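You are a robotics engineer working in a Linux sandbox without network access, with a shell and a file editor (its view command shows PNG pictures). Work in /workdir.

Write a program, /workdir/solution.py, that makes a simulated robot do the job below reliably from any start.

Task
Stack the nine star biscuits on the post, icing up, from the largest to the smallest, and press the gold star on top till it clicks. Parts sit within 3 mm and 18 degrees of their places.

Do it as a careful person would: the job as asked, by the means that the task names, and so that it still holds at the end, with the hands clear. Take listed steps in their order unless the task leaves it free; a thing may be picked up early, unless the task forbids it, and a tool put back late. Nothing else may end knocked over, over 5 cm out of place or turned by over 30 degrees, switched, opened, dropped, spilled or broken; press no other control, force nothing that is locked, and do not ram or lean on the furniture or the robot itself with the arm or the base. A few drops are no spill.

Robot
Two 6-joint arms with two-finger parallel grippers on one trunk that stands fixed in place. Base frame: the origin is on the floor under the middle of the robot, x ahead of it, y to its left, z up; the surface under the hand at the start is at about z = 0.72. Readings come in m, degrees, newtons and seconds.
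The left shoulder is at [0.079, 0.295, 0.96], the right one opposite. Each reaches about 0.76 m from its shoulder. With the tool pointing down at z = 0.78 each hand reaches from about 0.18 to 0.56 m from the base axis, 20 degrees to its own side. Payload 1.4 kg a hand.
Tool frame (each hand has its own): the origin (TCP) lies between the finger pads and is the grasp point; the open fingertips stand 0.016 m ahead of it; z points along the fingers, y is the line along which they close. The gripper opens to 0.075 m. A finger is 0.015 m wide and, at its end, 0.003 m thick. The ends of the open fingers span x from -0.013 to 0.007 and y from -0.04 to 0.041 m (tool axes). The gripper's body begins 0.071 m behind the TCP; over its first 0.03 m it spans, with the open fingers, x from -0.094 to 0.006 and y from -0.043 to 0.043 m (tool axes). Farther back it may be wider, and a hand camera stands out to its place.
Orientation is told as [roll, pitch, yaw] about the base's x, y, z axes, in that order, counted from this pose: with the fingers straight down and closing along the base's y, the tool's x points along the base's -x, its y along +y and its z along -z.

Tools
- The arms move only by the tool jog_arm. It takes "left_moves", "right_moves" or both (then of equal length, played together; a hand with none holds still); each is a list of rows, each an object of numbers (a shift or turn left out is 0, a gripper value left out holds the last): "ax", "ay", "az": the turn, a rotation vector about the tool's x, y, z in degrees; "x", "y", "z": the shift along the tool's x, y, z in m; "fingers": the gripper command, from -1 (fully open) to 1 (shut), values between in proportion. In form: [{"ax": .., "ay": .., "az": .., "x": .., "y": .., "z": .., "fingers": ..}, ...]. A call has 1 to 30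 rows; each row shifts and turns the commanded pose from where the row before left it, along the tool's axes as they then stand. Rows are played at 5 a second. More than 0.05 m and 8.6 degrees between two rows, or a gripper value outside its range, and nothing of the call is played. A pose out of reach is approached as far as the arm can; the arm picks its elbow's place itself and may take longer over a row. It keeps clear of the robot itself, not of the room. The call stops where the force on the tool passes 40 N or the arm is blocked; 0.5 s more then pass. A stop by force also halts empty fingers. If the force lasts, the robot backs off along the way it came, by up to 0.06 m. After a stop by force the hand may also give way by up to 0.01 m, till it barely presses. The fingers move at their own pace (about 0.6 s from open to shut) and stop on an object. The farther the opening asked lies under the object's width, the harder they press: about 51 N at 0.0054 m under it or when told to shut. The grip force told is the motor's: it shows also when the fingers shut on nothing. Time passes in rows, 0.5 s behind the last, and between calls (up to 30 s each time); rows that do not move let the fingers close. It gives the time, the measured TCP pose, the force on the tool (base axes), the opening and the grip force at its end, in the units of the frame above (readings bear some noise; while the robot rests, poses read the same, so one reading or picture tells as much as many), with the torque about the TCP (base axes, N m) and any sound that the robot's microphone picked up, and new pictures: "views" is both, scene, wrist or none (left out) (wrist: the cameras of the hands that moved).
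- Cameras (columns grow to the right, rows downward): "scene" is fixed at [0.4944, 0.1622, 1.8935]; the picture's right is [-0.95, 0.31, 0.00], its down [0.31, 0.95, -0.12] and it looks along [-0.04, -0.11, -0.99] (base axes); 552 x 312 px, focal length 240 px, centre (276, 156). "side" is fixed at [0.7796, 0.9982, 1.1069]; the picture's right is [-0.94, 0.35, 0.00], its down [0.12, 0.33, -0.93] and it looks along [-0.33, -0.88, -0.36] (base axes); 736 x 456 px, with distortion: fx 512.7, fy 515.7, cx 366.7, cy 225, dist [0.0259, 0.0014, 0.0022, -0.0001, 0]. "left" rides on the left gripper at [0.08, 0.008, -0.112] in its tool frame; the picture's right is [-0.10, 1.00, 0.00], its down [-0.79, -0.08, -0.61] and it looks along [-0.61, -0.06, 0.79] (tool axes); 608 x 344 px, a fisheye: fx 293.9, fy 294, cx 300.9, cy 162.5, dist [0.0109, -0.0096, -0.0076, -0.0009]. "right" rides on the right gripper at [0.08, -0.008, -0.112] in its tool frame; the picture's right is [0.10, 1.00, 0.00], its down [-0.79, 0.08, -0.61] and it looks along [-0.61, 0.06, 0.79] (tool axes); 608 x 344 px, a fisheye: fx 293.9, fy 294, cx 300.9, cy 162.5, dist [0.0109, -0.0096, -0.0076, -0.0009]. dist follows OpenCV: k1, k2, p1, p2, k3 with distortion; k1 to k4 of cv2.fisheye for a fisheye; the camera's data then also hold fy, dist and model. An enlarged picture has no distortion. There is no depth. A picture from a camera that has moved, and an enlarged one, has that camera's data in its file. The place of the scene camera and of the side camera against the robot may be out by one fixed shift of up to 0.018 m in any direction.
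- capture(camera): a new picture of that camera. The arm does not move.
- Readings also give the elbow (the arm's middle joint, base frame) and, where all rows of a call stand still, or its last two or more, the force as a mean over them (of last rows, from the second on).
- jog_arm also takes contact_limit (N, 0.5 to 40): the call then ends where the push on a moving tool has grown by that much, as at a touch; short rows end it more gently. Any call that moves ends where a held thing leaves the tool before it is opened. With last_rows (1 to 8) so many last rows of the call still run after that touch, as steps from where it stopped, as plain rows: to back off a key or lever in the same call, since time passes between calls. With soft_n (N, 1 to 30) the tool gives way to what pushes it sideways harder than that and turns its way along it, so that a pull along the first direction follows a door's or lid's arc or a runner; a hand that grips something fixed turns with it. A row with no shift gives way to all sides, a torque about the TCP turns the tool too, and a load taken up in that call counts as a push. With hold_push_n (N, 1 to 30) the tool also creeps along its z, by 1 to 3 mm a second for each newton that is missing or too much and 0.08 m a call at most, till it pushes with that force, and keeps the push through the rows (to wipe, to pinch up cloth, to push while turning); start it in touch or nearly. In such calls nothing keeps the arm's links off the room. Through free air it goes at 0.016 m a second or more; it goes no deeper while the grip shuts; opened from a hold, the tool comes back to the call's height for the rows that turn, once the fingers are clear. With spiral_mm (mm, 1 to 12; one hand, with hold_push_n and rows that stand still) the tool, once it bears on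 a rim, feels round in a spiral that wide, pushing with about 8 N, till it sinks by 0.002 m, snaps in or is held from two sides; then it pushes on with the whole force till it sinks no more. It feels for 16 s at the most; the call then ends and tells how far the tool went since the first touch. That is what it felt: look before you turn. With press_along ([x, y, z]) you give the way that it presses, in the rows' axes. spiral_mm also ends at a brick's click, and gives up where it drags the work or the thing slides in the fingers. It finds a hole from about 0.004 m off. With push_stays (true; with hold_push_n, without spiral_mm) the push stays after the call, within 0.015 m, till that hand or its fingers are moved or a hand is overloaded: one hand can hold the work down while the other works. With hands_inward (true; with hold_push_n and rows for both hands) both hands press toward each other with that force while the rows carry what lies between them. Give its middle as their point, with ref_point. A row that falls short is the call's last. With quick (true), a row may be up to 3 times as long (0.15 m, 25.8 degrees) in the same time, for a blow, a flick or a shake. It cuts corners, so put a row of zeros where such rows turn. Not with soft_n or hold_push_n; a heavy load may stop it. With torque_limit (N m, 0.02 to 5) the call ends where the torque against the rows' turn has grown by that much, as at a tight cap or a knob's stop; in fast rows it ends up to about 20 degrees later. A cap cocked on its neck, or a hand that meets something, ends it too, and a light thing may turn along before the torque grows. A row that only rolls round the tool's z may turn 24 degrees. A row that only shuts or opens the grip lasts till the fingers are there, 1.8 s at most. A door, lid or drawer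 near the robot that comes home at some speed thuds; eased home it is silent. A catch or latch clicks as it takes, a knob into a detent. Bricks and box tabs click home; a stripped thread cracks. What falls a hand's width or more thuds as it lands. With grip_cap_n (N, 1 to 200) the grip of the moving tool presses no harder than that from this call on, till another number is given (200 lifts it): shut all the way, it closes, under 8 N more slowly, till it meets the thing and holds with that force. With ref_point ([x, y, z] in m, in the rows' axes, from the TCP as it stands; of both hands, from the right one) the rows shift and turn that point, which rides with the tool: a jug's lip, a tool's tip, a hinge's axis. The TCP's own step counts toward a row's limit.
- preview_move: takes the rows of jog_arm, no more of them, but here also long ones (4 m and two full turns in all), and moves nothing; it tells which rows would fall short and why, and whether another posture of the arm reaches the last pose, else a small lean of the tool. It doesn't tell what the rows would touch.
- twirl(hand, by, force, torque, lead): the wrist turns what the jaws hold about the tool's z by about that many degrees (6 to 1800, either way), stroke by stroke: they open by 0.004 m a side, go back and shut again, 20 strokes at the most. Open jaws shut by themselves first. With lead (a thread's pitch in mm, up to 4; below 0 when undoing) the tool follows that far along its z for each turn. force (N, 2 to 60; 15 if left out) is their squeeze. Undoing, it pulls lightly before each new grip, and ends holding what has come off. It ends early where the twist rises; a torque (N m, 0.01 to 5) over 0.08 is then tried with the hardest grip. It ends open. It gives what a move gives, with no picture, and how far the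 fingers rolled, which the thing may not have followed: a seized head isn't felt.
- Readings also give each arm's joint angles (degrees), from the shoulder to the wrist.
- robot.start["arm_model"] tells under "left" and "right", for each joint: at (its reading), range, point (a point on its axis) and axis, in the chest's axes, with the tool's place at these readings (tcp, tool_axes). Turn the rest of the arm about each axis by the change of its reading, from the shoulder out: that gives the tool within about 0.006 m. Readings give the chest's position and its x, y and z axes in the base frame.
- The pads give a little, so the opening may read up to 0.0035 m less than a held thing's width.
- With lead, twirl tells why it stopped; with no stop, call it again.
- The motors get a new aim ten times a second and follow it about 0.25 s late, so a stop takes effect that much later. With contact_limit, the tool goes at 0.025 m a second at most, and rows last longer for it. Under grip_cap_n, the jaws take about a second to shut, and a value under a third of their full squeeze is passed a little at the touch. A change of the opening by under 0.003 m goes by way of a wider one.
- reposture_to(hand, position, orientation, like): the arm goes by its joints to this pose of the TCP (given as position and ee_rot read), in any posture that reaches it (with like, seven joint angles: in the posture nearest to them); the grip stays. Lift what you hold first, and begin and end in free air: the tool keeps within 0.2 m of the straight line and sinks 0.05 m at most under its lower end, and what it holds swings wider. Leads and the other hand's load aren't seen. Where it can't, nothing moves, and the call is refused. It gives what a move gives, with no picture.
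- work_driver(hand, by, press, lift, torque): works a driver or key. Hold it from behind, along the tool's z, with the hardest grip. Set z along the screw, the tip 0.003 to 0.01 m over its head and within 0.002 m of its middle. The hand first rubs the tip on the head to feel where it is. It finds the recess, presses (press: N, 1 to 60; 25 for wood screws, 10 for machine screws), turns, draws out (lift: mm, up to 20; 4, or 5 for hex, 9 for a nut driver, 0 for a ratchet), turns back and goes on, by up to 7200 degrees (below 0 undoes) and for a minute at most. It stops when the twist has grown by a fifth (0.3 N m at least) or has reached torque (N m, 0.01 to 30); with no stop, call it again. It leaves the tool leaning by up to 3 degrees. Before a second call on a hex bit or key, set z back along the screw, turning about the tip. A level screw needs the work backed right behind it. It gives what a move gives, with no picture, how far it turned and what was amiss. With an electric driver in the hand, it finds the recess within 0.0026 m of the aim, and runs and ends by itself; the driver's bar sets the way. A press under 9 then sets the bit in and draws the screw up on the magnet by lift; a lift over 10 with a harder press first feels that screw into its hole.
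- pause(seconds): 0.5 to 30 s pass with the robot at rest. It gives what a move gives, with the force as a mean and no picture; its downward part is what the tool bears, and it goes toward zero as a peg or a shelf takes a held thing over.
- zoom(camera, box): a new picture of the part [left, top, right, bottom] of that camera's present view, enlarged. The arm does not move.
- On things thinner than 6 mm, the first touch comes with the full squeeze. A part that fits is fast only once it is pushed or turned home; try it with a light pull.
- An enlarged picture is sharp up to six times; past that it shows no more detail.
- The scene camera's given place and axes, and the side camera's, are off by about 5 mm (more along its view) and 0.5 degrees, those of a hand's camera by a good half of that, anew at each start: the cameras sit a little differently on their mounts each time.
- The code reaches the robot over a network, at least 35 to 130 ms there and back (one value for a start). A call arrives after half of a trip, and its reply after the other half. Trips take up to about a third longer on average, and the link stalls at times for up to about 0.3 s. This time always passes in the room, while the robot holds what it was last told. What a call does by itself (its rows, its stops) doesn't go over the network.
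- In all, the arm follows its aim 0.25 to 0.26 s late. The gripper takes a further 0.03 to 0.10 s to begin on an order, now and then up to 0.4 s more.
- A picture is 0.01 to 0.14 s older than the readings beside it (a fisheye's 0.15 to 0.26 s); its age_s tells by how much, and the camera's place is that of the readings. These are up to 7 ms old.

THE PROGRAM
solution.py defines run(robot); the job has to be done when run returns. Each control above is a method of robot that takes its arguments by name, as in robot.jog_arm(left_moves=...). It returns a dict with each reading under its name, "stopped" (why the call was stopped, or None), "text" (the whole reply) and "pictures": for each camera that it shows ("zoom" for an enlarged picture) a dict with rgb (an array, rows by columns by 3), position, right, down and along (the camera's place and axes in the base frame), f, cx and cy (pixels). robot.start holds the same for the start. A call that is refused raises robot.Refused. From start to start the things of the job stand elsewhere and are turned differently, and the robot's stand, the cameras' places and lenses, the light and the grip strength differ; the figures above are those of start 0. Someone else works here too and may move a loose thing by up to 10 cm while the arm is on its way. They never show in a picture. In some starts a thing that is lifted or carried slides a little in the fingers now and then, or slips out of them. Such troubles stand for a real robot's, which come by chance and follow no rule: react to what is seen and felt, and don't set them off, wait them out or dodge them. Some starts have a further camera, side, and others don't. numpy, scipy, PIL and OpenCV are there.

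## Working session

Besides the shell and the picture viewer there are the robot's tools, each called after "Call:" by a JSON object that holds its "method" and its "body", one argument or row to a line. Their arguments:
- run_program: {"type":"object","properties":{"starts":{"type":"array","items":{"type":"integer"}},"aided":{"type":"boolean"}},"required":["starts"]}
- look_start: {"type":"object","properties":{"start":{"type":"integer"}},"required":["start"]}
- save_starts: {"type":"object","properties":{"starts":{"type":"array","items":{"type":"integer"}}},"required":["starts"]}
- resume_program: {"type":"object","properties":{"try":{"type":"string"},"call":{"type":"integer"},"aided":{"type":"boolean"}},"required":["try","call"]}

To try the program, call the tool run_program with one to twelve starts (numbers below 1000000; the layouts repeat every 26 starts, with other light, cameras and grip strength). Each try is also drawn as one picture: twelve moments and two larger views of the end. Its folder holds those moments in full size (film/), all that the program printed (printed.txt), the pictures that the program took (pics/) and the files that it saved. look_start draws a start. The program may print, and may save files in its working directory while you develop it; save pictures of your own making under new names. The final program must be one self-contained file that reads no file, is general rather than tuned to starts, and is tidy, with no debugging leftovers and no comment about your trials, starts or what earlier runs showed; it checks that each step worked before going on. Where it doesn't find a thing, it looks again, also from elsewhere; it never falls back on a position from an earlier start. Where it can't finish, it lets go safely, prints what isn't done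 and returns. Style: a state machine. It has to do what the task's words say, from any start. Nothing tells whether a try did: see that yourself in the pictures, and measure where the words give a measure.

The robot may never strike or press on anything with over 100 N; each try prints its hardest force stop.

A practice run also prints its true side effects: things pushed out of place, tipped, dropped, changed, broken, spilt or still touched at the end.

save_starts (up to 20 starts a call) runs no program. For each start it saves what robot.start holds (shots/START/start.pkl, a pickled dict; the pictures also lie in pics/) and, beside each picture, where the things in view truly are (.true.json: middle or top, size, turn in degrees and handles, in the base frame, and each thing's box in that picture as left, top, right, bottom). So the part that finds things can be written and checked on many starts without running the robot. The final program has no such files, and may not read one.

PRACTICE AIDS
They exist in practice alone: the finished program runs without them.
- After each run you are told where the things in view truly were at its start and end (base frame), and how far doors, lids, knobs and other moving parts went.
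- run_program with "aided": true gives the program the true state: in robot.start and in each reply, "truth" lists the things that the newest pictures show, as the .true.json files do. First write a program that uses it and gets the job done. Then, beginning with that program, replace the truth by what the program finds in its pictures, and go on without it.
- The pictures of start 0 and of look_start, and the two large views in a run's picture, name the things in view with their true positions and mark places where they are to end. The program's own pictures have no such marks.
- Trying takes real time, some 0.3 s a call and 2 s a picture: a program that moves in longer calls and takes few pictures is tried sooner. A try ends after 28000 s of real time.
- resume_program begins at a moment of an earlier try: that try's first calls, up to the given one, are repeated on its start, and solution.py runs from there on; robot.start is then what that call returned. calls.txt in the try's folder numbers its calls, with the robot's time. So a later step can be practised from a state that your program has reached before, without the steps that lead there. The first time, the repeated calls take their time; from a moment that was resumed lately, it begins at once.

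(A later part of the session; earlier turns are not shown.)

View /tmp/m.png

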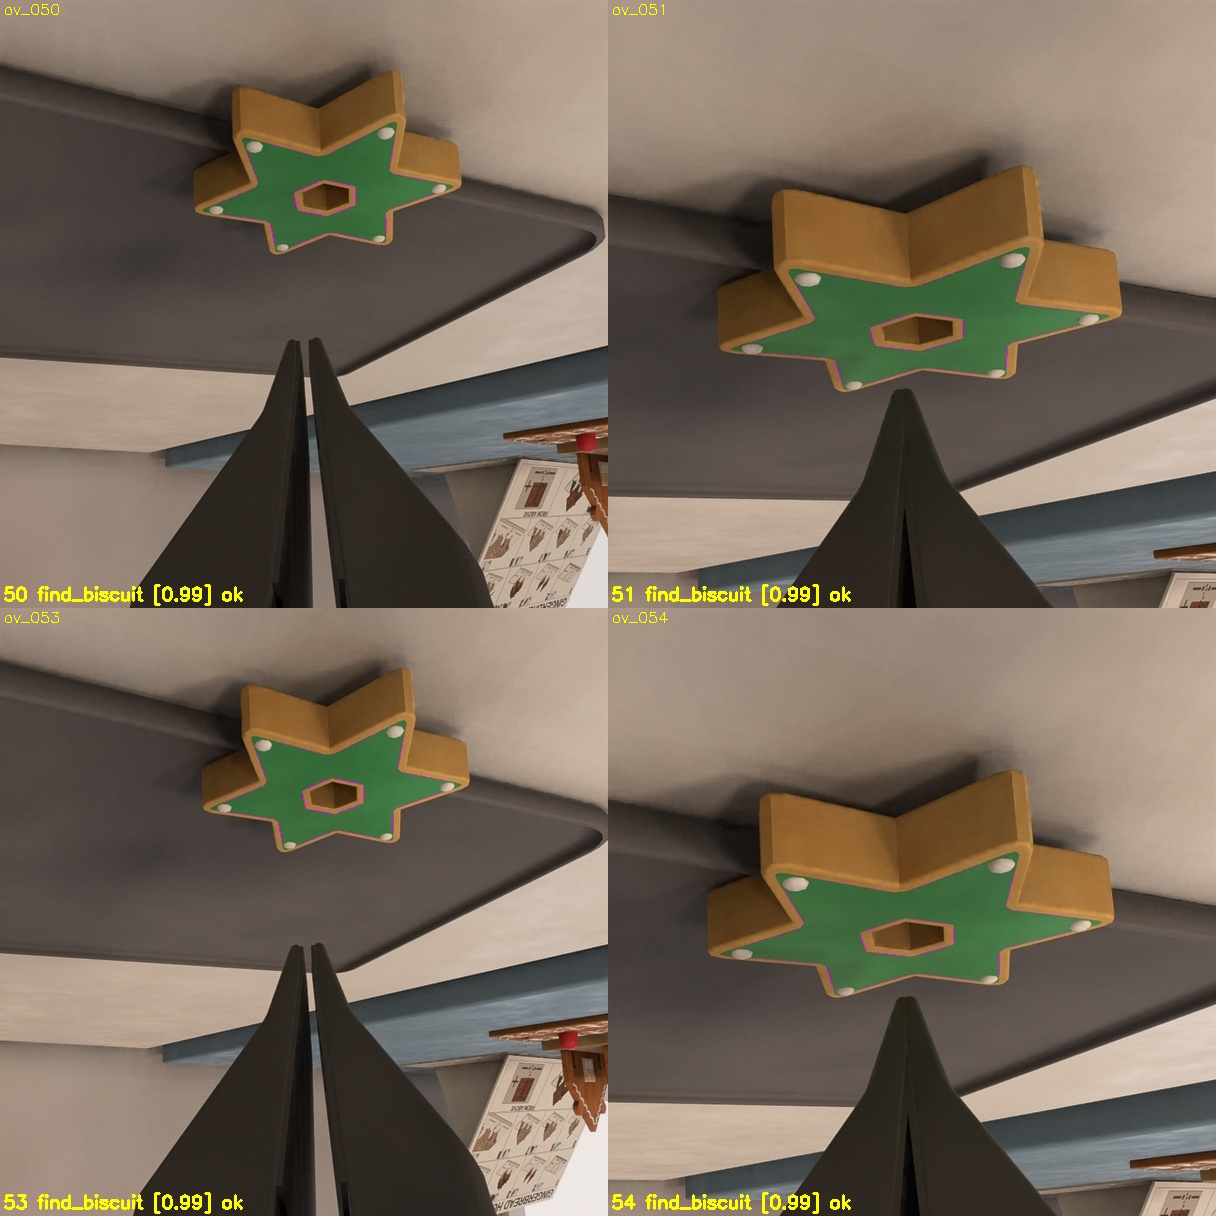

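```bash
cd /workdir && for r in 029 030 031 033 034 035 037 038; do echo "== $r"; grep '^>' runs/${r}_start60/log.txt | sed -e 's/M \[[^]]*\]//' | cut -c1-190 | awk 'NR<=14'; done
```

```text
== 029
> press 199 2 z 1.3 open 0.0 F [-0.8 -0.2  2.4]  lag [-6.3 -3.  -5.2] 1.5 ([0.368, 0.48, 0.731], 49.0, 0, [0.725, 0.737]) ([0.493, 0.451, 0.724], -71.0, 0, [0.72, 0.729])
> press 199 5 z 1.9 open 0.0 F [-0.1 -0.4  0.3]  lag [0. 0. 0.] 0.0 ([0.368, 0.48, 0.731], 49.0, 0, [0.725, 0.737]) ([0.493, 0.451, 0.724], -71.0, 0, [0.72, 0.729])
> press 199 8 z 0.9 open 0.0 F [1.  0.  2.4]  lag [-8.2 -4.8 -5.1] 1.9 ([0.368, 0.48, 0.731], 49.0, 0, [0.725, 0.737]) ([0.493, 0.451, 0.724], -71.0, 0, [0.72, 0.729])
> press 199 11 z 0.9 open 0.0 F [0.5 0.6 2.3]  lag [-8.8 -4.9 -5.3] 2.1 ([0.368, 0.481, 0.731], 49.0, 0, [0.724, 0.737]) ([0.493, 0.451, 0.724], -71.0, 0, [0.72, 0.729])
> up open 0.0 F [ 0.2 -0.1 -0.5]  lag [2.  1.4 4. ] 0.7 ([0.368, 0.481, 0.731], 49.0, 0, [0.724, 0.737]) ([0.493, 0.451, 0.724], -71.0, 0, [0.72, 0.729])
> press 139 2 z 0.6 open 0.0 F [-0.1  1.3  7.3]  lag [-12.1  -8.2 -14.1] 3.1 ([0.369, 0.481, 0.73], 49.0, 0, [0.724, 0.737]) ([0.493, 0.451, 0.724], -71.0, 0, [0.72, 0.729])
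> press 139 5 z -1.1 open 0.0 F [-0.7 -0.8 18.4]  lag [-36.  -22.7 -30.8] 8.6 ([0.369, 0.481, 0.73], 49.0, 0, [0.724, 0.737]) ([0.493, 0.451, 0.724], -71.0, 0, [0.72, 0.729])
> up open 0.0 F [ 0.  -0.9 -0.8]  lag [4.4 2.5 5.4] 0.7 ([0.369, 0.481, 0.73], 49.0, 1, [0.724, 0.737]) ([0.493, 0.451, 0.724], -71.0, 0, [0.72, 0.729])
> press 259 2 z 0.1 open 0.0 F [-0.3 -0.9  6.5]  lag [-12.1  -5.9 -13.4] 2.9 ([0.369, 0.481, 0.73], 49.0, 1, [0.724, 0.737]) ([0.493, 0.451, 0.724], -71.0, 0, [0.72, 0.729])
> press 259 5 z -1.4 open 0.0 F [-2.4 -2.2 20.2]  lag [-33.9 -18.5 -30.1] 7.7 ([0.369, 0.481, 0.73], 49.0, 0, [0.724, 0.736]) ([0.493, 0.451, 0.724], -71.0, 0, [0.72, 0.729])
> up open 0.0 F [-0.2  0.2 -0.5]  lag [4.  3.3 2.9] 0.7 ([0.369, 0.481, 0.73], 49.0, 0, [0.724, 0.736]) ([0.493, 0.451, 0.724], -71.0, 0, [0.72, 0.729])
> press 199 2 z 0.9 open 0.0 F [1.1 0.  2.2]  lag [-4.4 -2.7 -5.6] 1.0 ([0.369, 0.481, 0.73], 49.0, 0, [0.724, 0.736]) ([0.493, 0.451, 0.724], -71.0, 0, [0.72, 0.729])
> press 199 5 z 1.3 open 0.0 F [-0.2 -0.2 -1.3]  lag [0. 0. 0.] 0.0 ([0.369, 0.481, 0.73], 49.0, 0, [0.724, 0.736]) ([0.493, 0.451, 0.724], -71.0, 0, [0.72, 0.729])
> press 199 8 z 1.4 open 0.0 F [-0.4 -0.4 -0.1]  lag [0. 0. 0.] 0.0 ([0.369, 0.481, 0.73], 49.0, 0, [0.724, 0.736]) ([0.493, 0.451, 0.724], -71.0, 0, [0.72, 0.729])
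== 030
> solve None
== 031
> gripped open 6.8 F [-0.8 -1.3  3.6]  lag [-1.6 -0.8 -3.5] 0.8 ([0.37, 0.481, 0.731], 49.0, 0, [0.725, 0.737]) ([0.494, 0.452, 0.724], -71.0, 0, [0.72, 0.729])
> lifted open 6.8 F [ 0.  -0.2 -3.8]  lag [14.1  6.4 11. ] 3.6 ([0.363, 0.478, 0.738], 49.0, 2, [0.731, 0.746]) ([0.488, 0.449, 0.728], -71.0, 2, [0.72, 0.736])
> 0 30s open 7.0 F [-0.3  0.3 -2. ]  lag [13.2  6.  10.2] 3.3 ([0.364, 0.479, 0.739], 49.0, 2, [0.731, 0.746]) ([0.488, 0.449, 0.728], -71.0, 2, [0.72, 0.737])
> 0 60s open 7.2 F [ 0.2 -0.3 -1.7]  lag [12.7  5.7  9.6] 3.2 ([0.365, 0.48, 0.739], 49.0, 2, [0.731, 0.747]) ([0.489, 0.449, 0.728], -71.0, 2, [0.72, 0.737])
> 0 90s open 7.2 F [-0.7  0.9 -1.5]  lag [12.2  5.5  9.2] 3.1 ([0.365, 0.48, 0.739], 49.0, 2, [0.731, 0.747]) ([0.489, 0.449, 0.728], -71.0, 2, [0.72, 0.737])
> 0 120s open 7.8 F [-0.6  0.5 -2.5]  lag [11.8  5.5  9.1] 3.0 ([0.366, 0.48, 0.738], 49.0, 2, [0.731, 0.746]) ([0.49, 0.45, 0.728], -71.0, 2, [0.72, 0.736])
> 0 150s open 7.8 F [-0.4 -0.4 -1.5]  lag [11.6  5.5  8.9] 3.0 ([0.366, 0.48, 0.739], 49.0, 2, [0.731, 0.746]) ([0.49, 0.45, 0.728], -71.0, 2, [0.72, 0.736])
> down open 2.0 F [-0.1 -0.4  0. ]  lag [-0.2 -2.6  1. ] 0.7 ([0.365, 0.48, 0.731], 49.0, 0, [0.725, 0.738]) ([0.49, 0.45, 0.724], -71.0, 0, [0.72, 0.729])
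> gripped open 6.4 F [-0.9  0.3 -0.2]  lag [-2.6 -3.3 -3.5] 0.6 ([0.367, 0.481, 0.731], 49.0, 0, [0.725, 0.738]) ([0.491, 0.45, 0.724], -71.0, 0, [0.72, 0.729])
> lifted open 7.2 F [-0.7 -0.6 -2.6]  lag [14.1  5.6  9.5] 3.5 ([0.364, 0.478, 0.739], 49.0, 2, [0.731, 0.746]) ([0.489, 0.447, 0.728], -71.0, 2, [0.72, 0.736])
> 1 30s open 7.8 F [-0.6 -0.4 -1.4]  lag [13.3  5.4  9.1] 3.4 ([0.365, 0.478, 0.738], 49.0, 2, [0.731, 0.746]) ([0.489, 0.448, 0.728], -71.0, 2, [0.72, 0.736])
> 1 60s open 7.8 F [-0.2 -0.3 -2.3]  lag [12.9  5.3  8.9] 3.3 ([0.365, 0.478, 0.738], 49.0, 2, [0.731, 0.746]) ([0.49, 0.448, 0.728], -71.0, 2, [0.72, 0.736])
> 1 90s open 7.8 F [-0.3 -0.2 -2.4]  lag [12.7  5.1  8.8] 3.3 ([0.366, 0.478, 0.738], 49.0, 2, [0.731, 0.746]) ([0.49, 0.448, 0.728], -71.0, 2, [0.72, 0.736])
> 1 120s open 7.8 F [ 0.  -1.1 -1.8]  lag [12.5  5.   8.7] 3.2 ([0.366, 0.478, 0.739], 49.0, 2, [0.731, 0.746]) ([0.49, 0.448, 0.728], -71.0, 2, [0.72, 0.736])
== 033
> 0 lifted open 7.0 F [ 0.   0.1 -1.3]  lag [11.8  7.2  8.7] 3.2 ([0.364, 0.478, 0.738], 50.0, 2, [0.731, 0.746]) ([0.489, 0.449, 0.728], -70.0, 2, [0.72, 0.736])
> 0 90s open 7.8 F [-0.1 -0.3 -1.3]  lag [10.5  5.8  8.2] 2.9 ([0.365, 0.479, 0.737], 49.0, 1, [0.73, 0.744]) ([0.49, 0.45, 0.727], -71.0, 1, [0.72, 0.735])
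> down open 2.0 F [ 0.7 -0.9  0. ]  lag [-0.6 -1.   0.5] 0.4 ([0.37, 0.482, 0.731], 49.0, 0, [0.725, 0.737]) ([0.494, 0.451, 0.724], -71.0, 0, [0.72, 0.729])
> 1 lifted open 6.8 F [ 0.8  0.4 -2.9]  lag [12.3  5.  10.1] 3.4 ([0.365, 0.479, 0.739], 49.0, 2, [0.731, 0.747]) ([0.489, 0.448, 0.729], -71.0, 2, [0.72, 0.737])
> 1 90s open 7.2 F [-0.1  0.4 -2.7]  lag [11.9  4.2  9.1] 3.1 ([0.365, 0.479, 0.739], 49.0, 2, [0.731, 0.746]) ([0.489, 0.449, 0.728], -71.0, 2, [0.72, 0.736])
> down open 1.8 F [-0.5 -0.3 -0.9]  lag [ 4.8 -0.2  2.9] 0.7 ([0.371, 0.483, 0.731], 48.0, 0, [0.725, 0.738]) ([0.495, 0.45, 0.724], -72.0, 0, [0.72, 0.729])
> 2 lifted open 7.0 F [-1.2  0.6 -0.1]  lag [14.7  6.4  8.2] 3.5 ([0.364, 0.478, 0.737], 48.0, 1, [0.73, 0.744]) ([0.488, 0.446, 0.727], -72.0, 1, [0.72, 0.735])
> 2 90s open 7.8 F [-0.7  0.6 -1.4]  lag [13.9  5.9  8.3] 3.2 ([0.365, 0.478, 0.736], 48.0, 1, [0.729, 0.743]) ([0.489, 0.446, 0.727], -72.0, 1, [0.72, 0.733])
> down open 2.0 F [0.6 0.2 0. ]  lag [2.5 0.8 3.3] 0.5 ([0.372, 0.483, 0.732], 47.0, 1, [0.725, 0.738]) ([0.495, 0.448, 0.724], -73.0, 0, [0.72, 0.729])
> 3 lifted open 7.2 F [-1.4  0.  -1.5]  lag [14.4  5.6  9.3] 3.8 ([0.365, 0.479, 0.738], 47.0, 2, [0.73, 0.745]) ([0.488, 0.444, 0.728], -73.0, 2, [0.72, 0.735])
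> 3 90s open 7.8 F [ 0.2  0.3 -0.8]  lag [12.2  4.3  8.5] 3.5 ([0.367, 0.481, 0.738], 47.0, 2, [0.73, 0.745]) ([0.49, 0.445, 0.727], -73.0, 1, [0.72, 0.735])
> down open 2.0 F [-0.3  0.7 -0.5]  lag [3.2 0.7 1.4] 0.3 ([0.367, 0.481, 0.732], 47.0, 1, [0.725, 0.738]) ([0.49, 0.446, 0.724], -73.0, 0, [0.72, 0.729])
> 4 lifted open 7.0 F [-0.3  0.4 -2. ]  lag [15.1  6.7 11.5] 4.1 ([0.364, 0.479, 0.739], 47.0, 2, [0.731, 0.747]) ([0.487, 0.444, 0.728], -73.0, 2, [0.72, 0.736])
> 4 90s open 7.8 F [ 0.  -0.3 -2.9]  lag [12.   5.4  9.6] 3.5 ([0.367, 0.481, 0.74], 47.0, 2, [0.732, 0.748]) ([0.49, 0.445, 0.728], -73.0, 2, [0.72, 0.737])
== 034
> press 139 0s at [ 5.1  4.3 -8.8] open 0.0 F [-2.1 -0.1 18.2]  lag [-31.7 -27.6 -29.5] 8.4 ([0.367, 0.479, 0.731], 50.0, 0, [0.725, 0.737]) ([0.492, 0.45, 0.724], -70.0, 0, [0.72, 0.729])
> press 139 30s at [ 5.6  4.2 -8.7] open 0.0 F [ 0.2  0.6 16.6]  lag [-32.2 -27.5 -29.6] 8.5 ([0.368, 0.478, 0.731], 50.0, 0, [0.725, 0.737]) ([0.493, 0.449, 0.724], -70.0, 0, [0.72, 0.729])
> press 139 60s at [ 5.9  4.1 -8.7] open 0.0 F [-0.5  0.1 16.6]  lag [-32.5 -27.4 -29.6] 8.6 ([0.369, 0.478, 0.731], 50.0, 0, [0.725, 0.737]) ([0.493, 0.449, 0.724], -70.0, 0, [0.72, 0.729])
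> press 139 90s at [ 6.3  4.1 -8.8] open 0.0 F [-1.8 -0.3 16. ]  lag [-32.9 -27.4 -29.5] 8.7 ([0.369, 0.478, 0.731], 50.0, 0, [0.725, 0.737]) ([0.494, 0.449, 0.724], -70.0, 0, [0.72, 0.729])
> press 139 120s at [ 6.9  4.3 -8.8] open 0.0 F [-0.9 -0.1 16.1]  lag [-33.5 -27.6 -29.5] 8.7 ([0.37, 0.478, 0.731], 50.0, 0, [0.725, 0.737]) ([0.494, 0.449, 0.724], -70.0, 0, [0.72, 0.729])
> press 139 150s at [ 7.3  4.3 -8.8] open 0.0 F [-1.  -0.8 16.6]  lag [-33.9 -27.6 -29.5] 8.8 ([0.37, 0.478, 0.731], 50.0, 0, [0.725, 0.737]) ([0.495, 0.449, 0.724], -70.0, 0, [0.72, 0.729])
> press 139 180s at [ 7.7  4.2 -8.9] open 0.0 F [-0.6  0.  16.7]  lag [-34.3 -27.5 -29.4] 8.9 ([0.37, 0.478, 0.731], 50.0, 0, [0.724, 0.737]) ([0.495, 0.449, 0.724], -70.0, 0, [0.72, 0.729])
> press 139 210s at [ 8.   4.2 -8.9] open 0.0 F [-1.6 -0.2 15.3]  lag [-34.6 -27.5 -29.4] 8.9 ([0.371, 0.478, 0.731], 50.0, 0, [0.724, 0.737]) ([0.496, 0.449, 0.724], -70.0, 0, [0.72, 0.729]
> press 139 end at [ 8.2  4.  -8.8] open 0.0 F [-1.1  0.6 15.3]  lag [-34.8 -27.3 -29.5] 9.0 ([0.371, 0.478, 0.73], 50.0, 0, [0.724, 0.737]) ([0.496, 0.449, 0.724], -70.0, 0, [0.72, 0.729])
> up open 0.0 F [-0.9 -0.9 -1.1]  lag [3.8 0.8 2.9] 0.2 ([0.371, 0.478, 0.73], 50.0, 0, [0.724, 0.737]) ([0.496, 0.449, 0.724], -70.0, 0, [0.72, 0.729])
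== 035
> 0 120s 2.7 [6.8, 7.0, 7.2, 7.6, 8.0] open 8.0 F [-0.2 -0.3 -1.4]  lag [9.1 5.2 8.4] 2.6 ([0.364, 0.478, 0.737], 49.0, 1, [0.73, 0.744]) ([0.488, 0.449, 0.727], -71.0, 1, [0.72, 0.735])
> down open 2.0 F [ 0.3  1.1 -0.2]  lag [1.1 0.9 2.8] 0.5 ([0.37, 0.482, 0.731], 48.0, 0, [0.725, 0.738]) ([0.494, 0.45, 0.724], -72.0, 0, [0.72, 0.729])
> 1 120s 3.0 [7.0, 7.2, 7.6, 8.0, 8.0] open 8.0 F [-0.4 -0.4 -1.9]  lag [11.   5.1  9.5] 2.7 ([0.367, 0.479, 0.738], 49.0, 2, [0.73, 0.745]) ([0.491, 0.448, 0.728], -71.0, 2, [0.72, 0.735])
> down open 2.0 F [ 0.8 -0.6 -0.3]  lag [2.  0.9 3. ] 0.3 ([0.369, 0.482, 0.732], 48.0, 0, [0.725, 0.738]) ([0.493, 0.45, 0.724], -72.0, 0, [0.72, 0.729])
> 2 120s 2.8 [7.0, 7.2, 7.4, 8.0, 8.0] open 8.0 F [ 0.5 -0.4 -2.5]  lag [10.8  4.5  8.8] 2.6 ([0.364, 0.478, 0.737], 49.0, 1, [0.729, 0.744]) ([0.489, 0.446, 0.727], -72.0, 1, [0.72, 0.734])
> down open 2.0 F [-0.7  0.1  0.2]  lag [1.  0.6 1.7] 0.4 ([0.37, 0.482, 0.732], 47.0, 1, [0.725, 0.738]) ([0.494, 0.448, 0.724], -73.0, 0, [0.72, 0.729])
> 3 120s 3.0 [6.8, 7.0, 7.2, 8.0, 8.0] open 8.0 F [ 0.   0.2 -1.5]  lag [11.2  5.1  8.7] 2.7 ([0.366, 0.478, 0.737], 48.0, 1, [0.73, 0.744]) ([0.489, 0.445, 0.727], -72.0, 1, [0.72, 0.734])
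> down open 2.0 F [-0.7 -0.4  0.4]  lag [2.  1.1 1.6] 0.6 ([0.37, 0.481, 0.732], 47.0, 1, [0.726, 0.739]) ([0.493, 0.447, 0.724], -73.0, 0, [0.72, 0.729])
> 4 90s 2.9 [6.8, 7.0, 7.2, 11.0] open 11.0 F [ 0.8  0.2 -0.5]  lag [3.9 2.2 3.7] 1.0 ([0.366, 0.479, 0.732], 48.0, 1, [0.725, 0.739]) ([0.489, 0.445, 0.724], -72.0, 0, [0.72, 0.729])
> down open 1.8 F [ 0.7 -0.4  0.5]  lag [2.3 1.2 3.2] 0.5 ([0.365, 0.478, 0.732], 48.0, 1, [0.725, 0.739]) ([0.488, 0.445, 0.724], -72.0, 0, [0.72, 0.729])
> 5 60s 2.9 [6.8, 7.0, 11.0] open 11.0 F [-0.2 -0.2  0.2]  lag [4.5 2.7 3.1] 1.2 ([0.359, 0.475, 0.732], 48.0, 1, [0.725, 0.739]) ([0.483, 0.442, 0.724], -72.0, 0, [0.72, 0.729])
> down open 2.0 F [ 0.7  0.1 -0.9]  lag [-0.3 -1.7  0.5] 0.4 ([0.359, 0.474, 0.732], 48.0, 1, [0.725, 0.739]) ([0.483, 0.442, 0.724], -72.0, 0, [0.72, 0.729])
> 6 60s 2.6 [6.8, 7.0, 11.0] open 11.0 F [ 0.9  0.2 -0.7]  lag [4.6 1.5 4. ] 1.3 ([0.354, 0.471, 0.732], 48.0, 1, [0.725, 0.739]) ([0.478, 0.439, 0.724], -72.0, 0, [0.72, 0.729])
> down open 1.8 F [ 1.1  0.7 -0.9]  lag [-0.9 -1.1  1. ] 0.3 ([0.353, 0.47, 0.732], 49.0, 1, [0.725, 0.739]) ([0.477, 0.438, 0.724], -71.0, 0, [0.72, 0.729])
== 037
> 0 10s 2.9 [6.8, 6.8, 6.8, 6.8, 7.0, 11.0] open 11.0 F [-0.9  0.5 -0.7]  lag [11.6  6.2  6.2] 2.4 ([0.31, 0.439, 0.732], 51.0, 1, [0.725, 0.739]) ([0.435, 0.413, 0.724], -69.0, 0, [0.72, 0.
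> 1 20s 2.8 [6.8, 6.8, 6.8, 7.0, 7.0, 7.0, 7.0, 7.0, 7.0, 7.0, 11.0] open 11.0 F [-0.5  0.2 -0.6]  lag [10.5  4.   4.9] 2.1 ([0.305, 0.436, 0.732], 51.0, 1, [0.725, 0.739]) ([0.431, 0.41, 0.
> 2 22s 3.2 [6.8, 6.8, 6.8, 6.8, 6.8, 6.8, 6.8, 7.0, 7.0, 7.0, 7.0, 11.0] open 11.0 F [-0.4  0.  -0.7]  lag [8.8 4.1 3.2] 1.6 ([0.299, 0.433, 0.732], 51.0, 1, [0.725, 0.739]) ([0.425, 0.407,
> 3 26s 2.7 [6.8, 6.8, 7.0, 7.0, 7.0, 7.0, 7.0, 7.0, 7.0, 7.0, 7.0, 7.2, 7.2, 11.0] open 11.0 F [ 0.2 -0.8  0.3]  lag [9.7 3.9 3.5] 1.9 ([0.295, 0.429, 0.732], 52.0, 1, [0.725, 0.739]) ([0.4
> 4 28s 3.1 [6.8, 7.0, 7.0, 7.0, 7.0, 7.0, 7.0, 7.0, 7.0, 7.0, 7.2, 7.2, 7.2, 7.2, 11.0] open 11.0 F [ 0.1  0.6 -0.5]  lag [5.9 2.7 0.7] 1.0 ([0.289, 0.426, 0.732], 52.0, 1, [0.726, 0.739]) 
> 5 40s 2.4 [7.0, 7.0, 7.0, 7.0, 7.0, 7.0, 7.2, 7.2, 7.2, 7.2, 7.2, 7.2, 7.2, 7.4, 7.4, 7.4, 7.4, 7.4, 7.6, 7.8, 8.0] open 8.0 F [ 0.7 -0.4 -2.5]  lag [ 9.1  3.1 18.5] 2.3 ([0.281, 0.421, 0.
> 6 40s 2.5 [7.0, 7.0, 7.0, 7.0, 7.0, 7.0, 7.0, 7.0, 7.2, 7.2, 7.2, 7.2, 7.2, 7.2, 7.2, 7.4, 7.4, 7.4, 7.4, 7.4, 7.6] open 7.6 F [ 1.1  0.6 -2.1]  lag [ 9.6  3.4 19. ] 2.4 ([0.283, 0.422, 0.
> 7 40s 2.1 [6.8, 7.0, 7.0, 7.0, 7.0, 7.0, 7.0, 7.0, 7.0, 7.0, 7.2, 7.2, 7.2, 7.2, 7.2, 7.4, 7.4, 7.4, 7.4, 7.4, 7.6] open 7.6 F [-0.2  0.  -2.3]  lag [ 9.1  3.4 18.6] 2.1 ([0.283, 0.423, 0.
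== 038
> twist 15 open 6.8 F [-1.2  0.9  0.1]  lag [5.2 5.3 3.2] 2.1 ([0.315, 0.435, 0.732], 59.0, 1, [0.726, 0.739]) ([0.443, 0.427, 0.724], -61.0, 0, [0.72, 0.729])
> twist -15 open 6.8 F [ 0.8  0.4 -2.4]  lag [8.7 4.4 4.7] 2.1 ([0.309, 0.44, 0.733], 37.0, 1, [0.726, 0.74]) ([0.424, 0.384, 0.725], -83.0, 0, [0.72, 0.73])
> twist 0 open 7.0 F [-1.   0.4 -2.4]  lag [12.   9.2  6.7] 3.2 ([0.313, 0.434, 0.733], 46.0, 1, [0.726, 0.74]) ([0.436, 0.397, 0.725], -74.0, 0, [0.72, 0.729])
> press 201 3 open 0.0 F [-0.6  0.1  0.4]  lag [0. 0. 0.] 0.0 ([0.318, 0.44, 0.732], 47.0, 1, [0.725, 0.739]) ([0.442, 0.404, 0.724], -73.0, 0, [0.72, 0.729])
> up open 0.0 F [-0.4 -0.1 -1.5]  lag [3.5 0.2 2.2] 0.8 ([0.318, 0.44, 0.732], 47.0, 1, [0.725, 0.739]) ([0.442, 0.404, 0.724], -73.0, 0, [0.72, 0.729])
> press 261 4 open 0.0 F [-2.9 -3.8 19.8]  lag [-14.5   3.4 -13.8] 3.2 ([0.315, 0.441, 0.731], 47.0, 1, [0.724, 0.739]) ([0.439, 0.405, 0.724], -73.0, 0, [0.72, 0.729])
> up open 0.0 F [ 0.2 -0.6 -0.9]  lag [3.1 1.  3.9] 0.8 ([0.316, 0.442, 0.731], 47.0, 1, [0.724, 0.739]) ([0.439, 0.406, 0.724], -73.0, 0, [0.72, 0.729])
> press 141 11 open 0.0 F [ 0.3 -0.2 10.9]  lag [-91.5 -57.1 -67. ] 21.9 ([0.316, 0.442, 0.731], 46.0, 0, [0.724, 0.737]) ([0.44, 0.406, 0.724], -74.0, 0, [0.72, 0.729])
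> up open 0.0 F [ 0.  -1.2 -1. ]  lag [-36.5 -28.  -72.4] 15.4 ([0.316, 0.443, 0.731], 46.0, 1, [0.724, 0.737]) ([0.44, 0.406, 0.724], -74.0, 0, [0.72, 0.729])
```

```bash
cd /workdir && for r in 026 027 032 039 052 054 055; do for d in runs/${r}_*; do grep -hE '^[a-z_]+: ' $d/log.txt | sed "s|^|$(basename $d) |"; done; done | awk '{$1=$1};1' | sort | uniq -c | awk '{print}' | cut -c1-140
```

```text
      1 026_start32 press: the gold star did not click
      1 026_start54 pick: biscuit 6 is not where it was seen
      1 026_start54 pick: the fingertips missed the hole of biscuit 4
      7 027_start60 carry: biscuit 6 slipped from the fingers
      2 027_start68 thread: the pin is not under the biscuit
      4 039_start28 pick: the fingertips missed the hole of biscuit 4
      1 039_start73 carry: the stand is not where it was seen
      1 039_start73 thread: the post is not under the biscuit
      1 039_start80 pick: the fingertips missed the hole of biscuit 4
      4 039_start81 approach: biscuit 7 is not where it was seen
      1 039_start81 pick: the fingertips missed the hole of biscuit 7
      1 039_start83 press: the gold star did not click
      3 039_start86 carry: biscuit 6 slipped from the fingers
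      1 039_start86 pick: biscuit 5 is not where it was seen
      1 052_start28 pick: the fingertips missed the hole of biscuit 4
      1 052_start36 pick: biscuit 8 is not where it was seen
      1 052_start87 pick: biscuit 9 is not where it was seen
      1 052_start94 pick: biscuit 2 is not where it was seen
      1 054_start104 pick: biscuit 4 is not where it was seen
      1 054_start104 pick_star: the fingers did not take the gold star flat
      1 054_start106 carry: biscuit 4 slipped from the fingers
      1 055_start111 pick: the fingertips missed the hole of biscuit 8
      2 055_start112 carry: biscuit 6 slipped from the fingers
      1 055_start113 pick: the fingertips missed the hole of biscuit 8
      1 055_start115 pick: biscuit 8 is not where it was seen
```

```bash
cd /workdir && cat /tmp/q3.py; python3 /tmp/q3.py 026 027 032 039 052 054 | cut -c1-170
```

```text
import glob,re,sys,numpy as np
for d in sorted(sum([glob.glob(f'/workdir/runs/{p}_*') for p in sys.argv[1:]],[])):
    st='';out=[];big=[];tr=[]
    for l in open(d+'/log.txt'):
        m=re.match(r'\d+s (\w+) k=(\d)',l)
        if m: st,k=m[1],int(m[2])
        if re.match(r'\w+: ',l): tr.append(l.strip()[:50])
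        m=re.search(r'\[(\d+)\] (\w+) \[([\d., ]+)\] (\d+) \[(.*)\] \[(.*)\]',l)
        if m:
            p=np.linalg.norm([float(x) for x in m[5].split()]);a=np.linalg.norm([float(x) for x in m[6].split()])
            if m[2]=='star' and st in('carry','crown') and (p>2.5 or a>4): out.append(f'{st[:2]}{p:.0f}/{a:.0f}')
            if m[2]=='held' and (p>2 or a>12): big.append(f'k{k}{st[:2]}{p:.0f}/{a:.0f}')
            if m[2] in('biscuit','stand','star') and p>22: big.append(f'k{k} {m[2]} moved {p:.0f}')
    print(d[-11:],out,big,tr[:4])
026_start32 ['ca5/9', 'cr3/3'] ['k2 biscuit moved 61'] ['press: the gold star did not click']
026_start36 [] [] []
026_start54 ['ca4/0'] ['k1 stand moved 25', 'k3 biscuit moved 22', 'k3 stand moved 28', 'k3 biscuit moved 24', 'k4 biscuit moved 25', 'k4 stand moved 24', 'k7 stand moved
026_start57 ['ca7/12'] [] []
026_start66 [] ['k3 stand moved 22', 'k7 biscuit moved 34', 'k8 biscuit moved 23'] []
026_start71 ['ca4/2'] ['k5ca1/19'] []
027_start55 [] [] []
027_start56 [] ['k7 biscuit moved 25'] []
027_start59 ['ca3/1'] [] []
027_start60 [] [] ['carry: biscuit 6 slipped from the fingers', 'carry: biscuit 6 slipped from the fingers', 'carry: biscuit 6 slipped from the fingers', 'carry: biscuit 
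027_start61 ['ca6/2'] [] []
027_start63 [] [] []
027_start64 ['ca3/1'] [] []
027_start65 [] [] []
027_start67 ['ca3/1'] ['k1 stand moved 30', 'k3 stand moved 25', 'k6 stand moved 26', 'k7 stand moved 23', 'k8 stand moved 25', 'k9 stand moved 24'] []
027_start68 ['ca4/11'] [] ['thread: the pin is not under the biscuit', 'thread: the pin is not under the biscuit']
027_start69 [] [] []
027_start70 ['ca3/0'] [] []
032_start46 ['cr3/1'] ['k0 stand moved 28', 'k3 biscuit moved 25', 'k4 stand moved 26', 'k5 stand moved 26', 'k7 stand moved 25'] []
032_start47 [] ['k0 stand moved 27', 'k1 stand moved 29', 'k3 stand moved 29', 'k5 stand moved 28', 'k8 stand moved 27'] []
032_start48 [] [] []
032_start49 ['ca3/1'] [] []
032_start50 [] [] []
032_start51 [] ['k3 biscuit moved 23', 'k7 biscuit moved 25'] []
039_start28 [] ['k0 stand moved 30', 'k1 stand moved 23', 'k3 stand moved 30'] ['pick: the fingertips missed the hole of biscuit 4', 'pick: the fingertips missed the hole
039_start72 [] ['k0 stand moved 27', 'k3 biscuit moved 24', 'k4 stand moved 29', 'k5 stand moved 26', 'k7 stand moved 24'] []
039_start73 [] ['k0 stand moved 32', 'k1 biscuit moved 23', 'k1 stand moved 29', 'k3 stand moved 29', 'k5 stand moved 26'] ['carry: the stand is not where it was seen', '
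039_start78 ['ca3/0'] [] []
039_start79 [] ['k1 stand moved 29', 'k7 stand moved 22'] []
039_start80 [] ['k1 stand moved 24', 'k3 stand moved 28', 'k4 stand moved 22', 'k7 stand moved 25'] ['pick: the fingertips missed the hole of biscuit 4']
039_start81 [] [] ['pick: the fingertips missed the hole of biscuit 7', 'approach: biscuit 7 is not where it was seen', 'approach: biscuit 7 is not where it was seen', 'a
039_start82 [] [] []
039_start83 ['ca8/14'] [] ['press: the gold star did not click']
039_start84 ['ca5/6'] ['k0 stand moved 23', 'k4 biscuit moved 23', 'k6 biscuit moved 22'] []
039_start85 ['ca8/0'] ['k3 biscuit moved 22'] []
039_start86 [] [] ['pick: biscuit 5 is not where it was seen', 'carry: biscuit 6 slipped from the fingers', 'carry: biscuit 6 slipped from the fingers', 'carry: biscuit 6
/052_start2 [] ['k1 biscuit moved 31', 'k1 stand moved 26', 'k2 biscuit moved 28', 'k3 biscuit moved 23', 'k3 stand moved 32', 'k4 biscuit moved 25', 'k4 stand moved 22',
052_start28 [] ['k0 stand moved 30', 'k1 stand moved 24', 'k3 stand moved 30', 'k4 biscuit moved 25', 'k5 biscuit moved 30', 'k7 stand moved 24', 'k8 biscuit moved 34'] [
052_start36 [] [] ['pick: biscuit 8 is not where it was seen']
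052_start81 [] [] []
052_start87 ['ca6/2'] [] ['pick: biscuit 9 is not where it was seen']
052_start88 [] ['k4ca3/1'] []
052_start89 [] ['k0ca2/1', 'k1 biscuit moved 53', 'k1 biscuit moved 32', 'k6ca2/1'] []
052_start90 ['ca3/0'] [] []
052_start91 [] ['k8 biscuit moved 63'] []
052_start92 [] ['k3 stand moved 22', 'k7 biscuit moved 26'] []
052_start93 [] ['k0 stand moved 22', 'k1 stand moved 31', 'k3 stand moved 26', 'k6 stand moved 26', 'k7 stand moved 23', 'k8 stand moved 25', 'k9 stand moved 25'] []
052_start94 ['ca3/7'] [] ['pick: biscuit 2 is not where it was seen']
54_start100 [] [] []
54_start101 [] [] []
54_start102 [] [] []
54_start103 [] ['k3 biscuit moved 24', 'k7 biscuit moved 26'] []
54_start104 ['ca9/21'] [] ['pick: biscuit 4 is not where it was seen', 'pick_star: the fingers did not take the gold star ']
54_start105 ['ca11/5'] ['k1 stand moved 28', 'k5 stand moved 23', 'k8ca2/1'] []
54_start106 [] ['k0 stand moved 30', 'k0 biscuit moved 23', 'k1 stand moved 22', 'k2 biscuit moved 35', 'k3 biscuit moved 24', 'k3 stand moved 25', 'k3 biscuit moved 23',
054_start95 [] [] []
054_start96 ['ca4/0'] ['k1 biscuit moved 53', 'k4 biscuit moved 22', 'k7ca2/0', 'k9 star moved 29'] []
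054_start97 ['ca3/1'] ['k1 biscuit moved 22', 'k8 biscuit moved 23'] []
054_start98 [] ['k0 stand moved 33', 'k0 biscuit moved 28', 'k2ca2/1', 'k3 biscuit moved 30', 'k4 stand moved 29', 'k5 stand moved 26', 'k7 stand moved 25'] []
054_start99 [] ['k0 stand moved 29', 'k1 stand moved 27', 'k3 stand moved 30', 'k5 stand moved 28', 'k8 stand moved 28'] []
```

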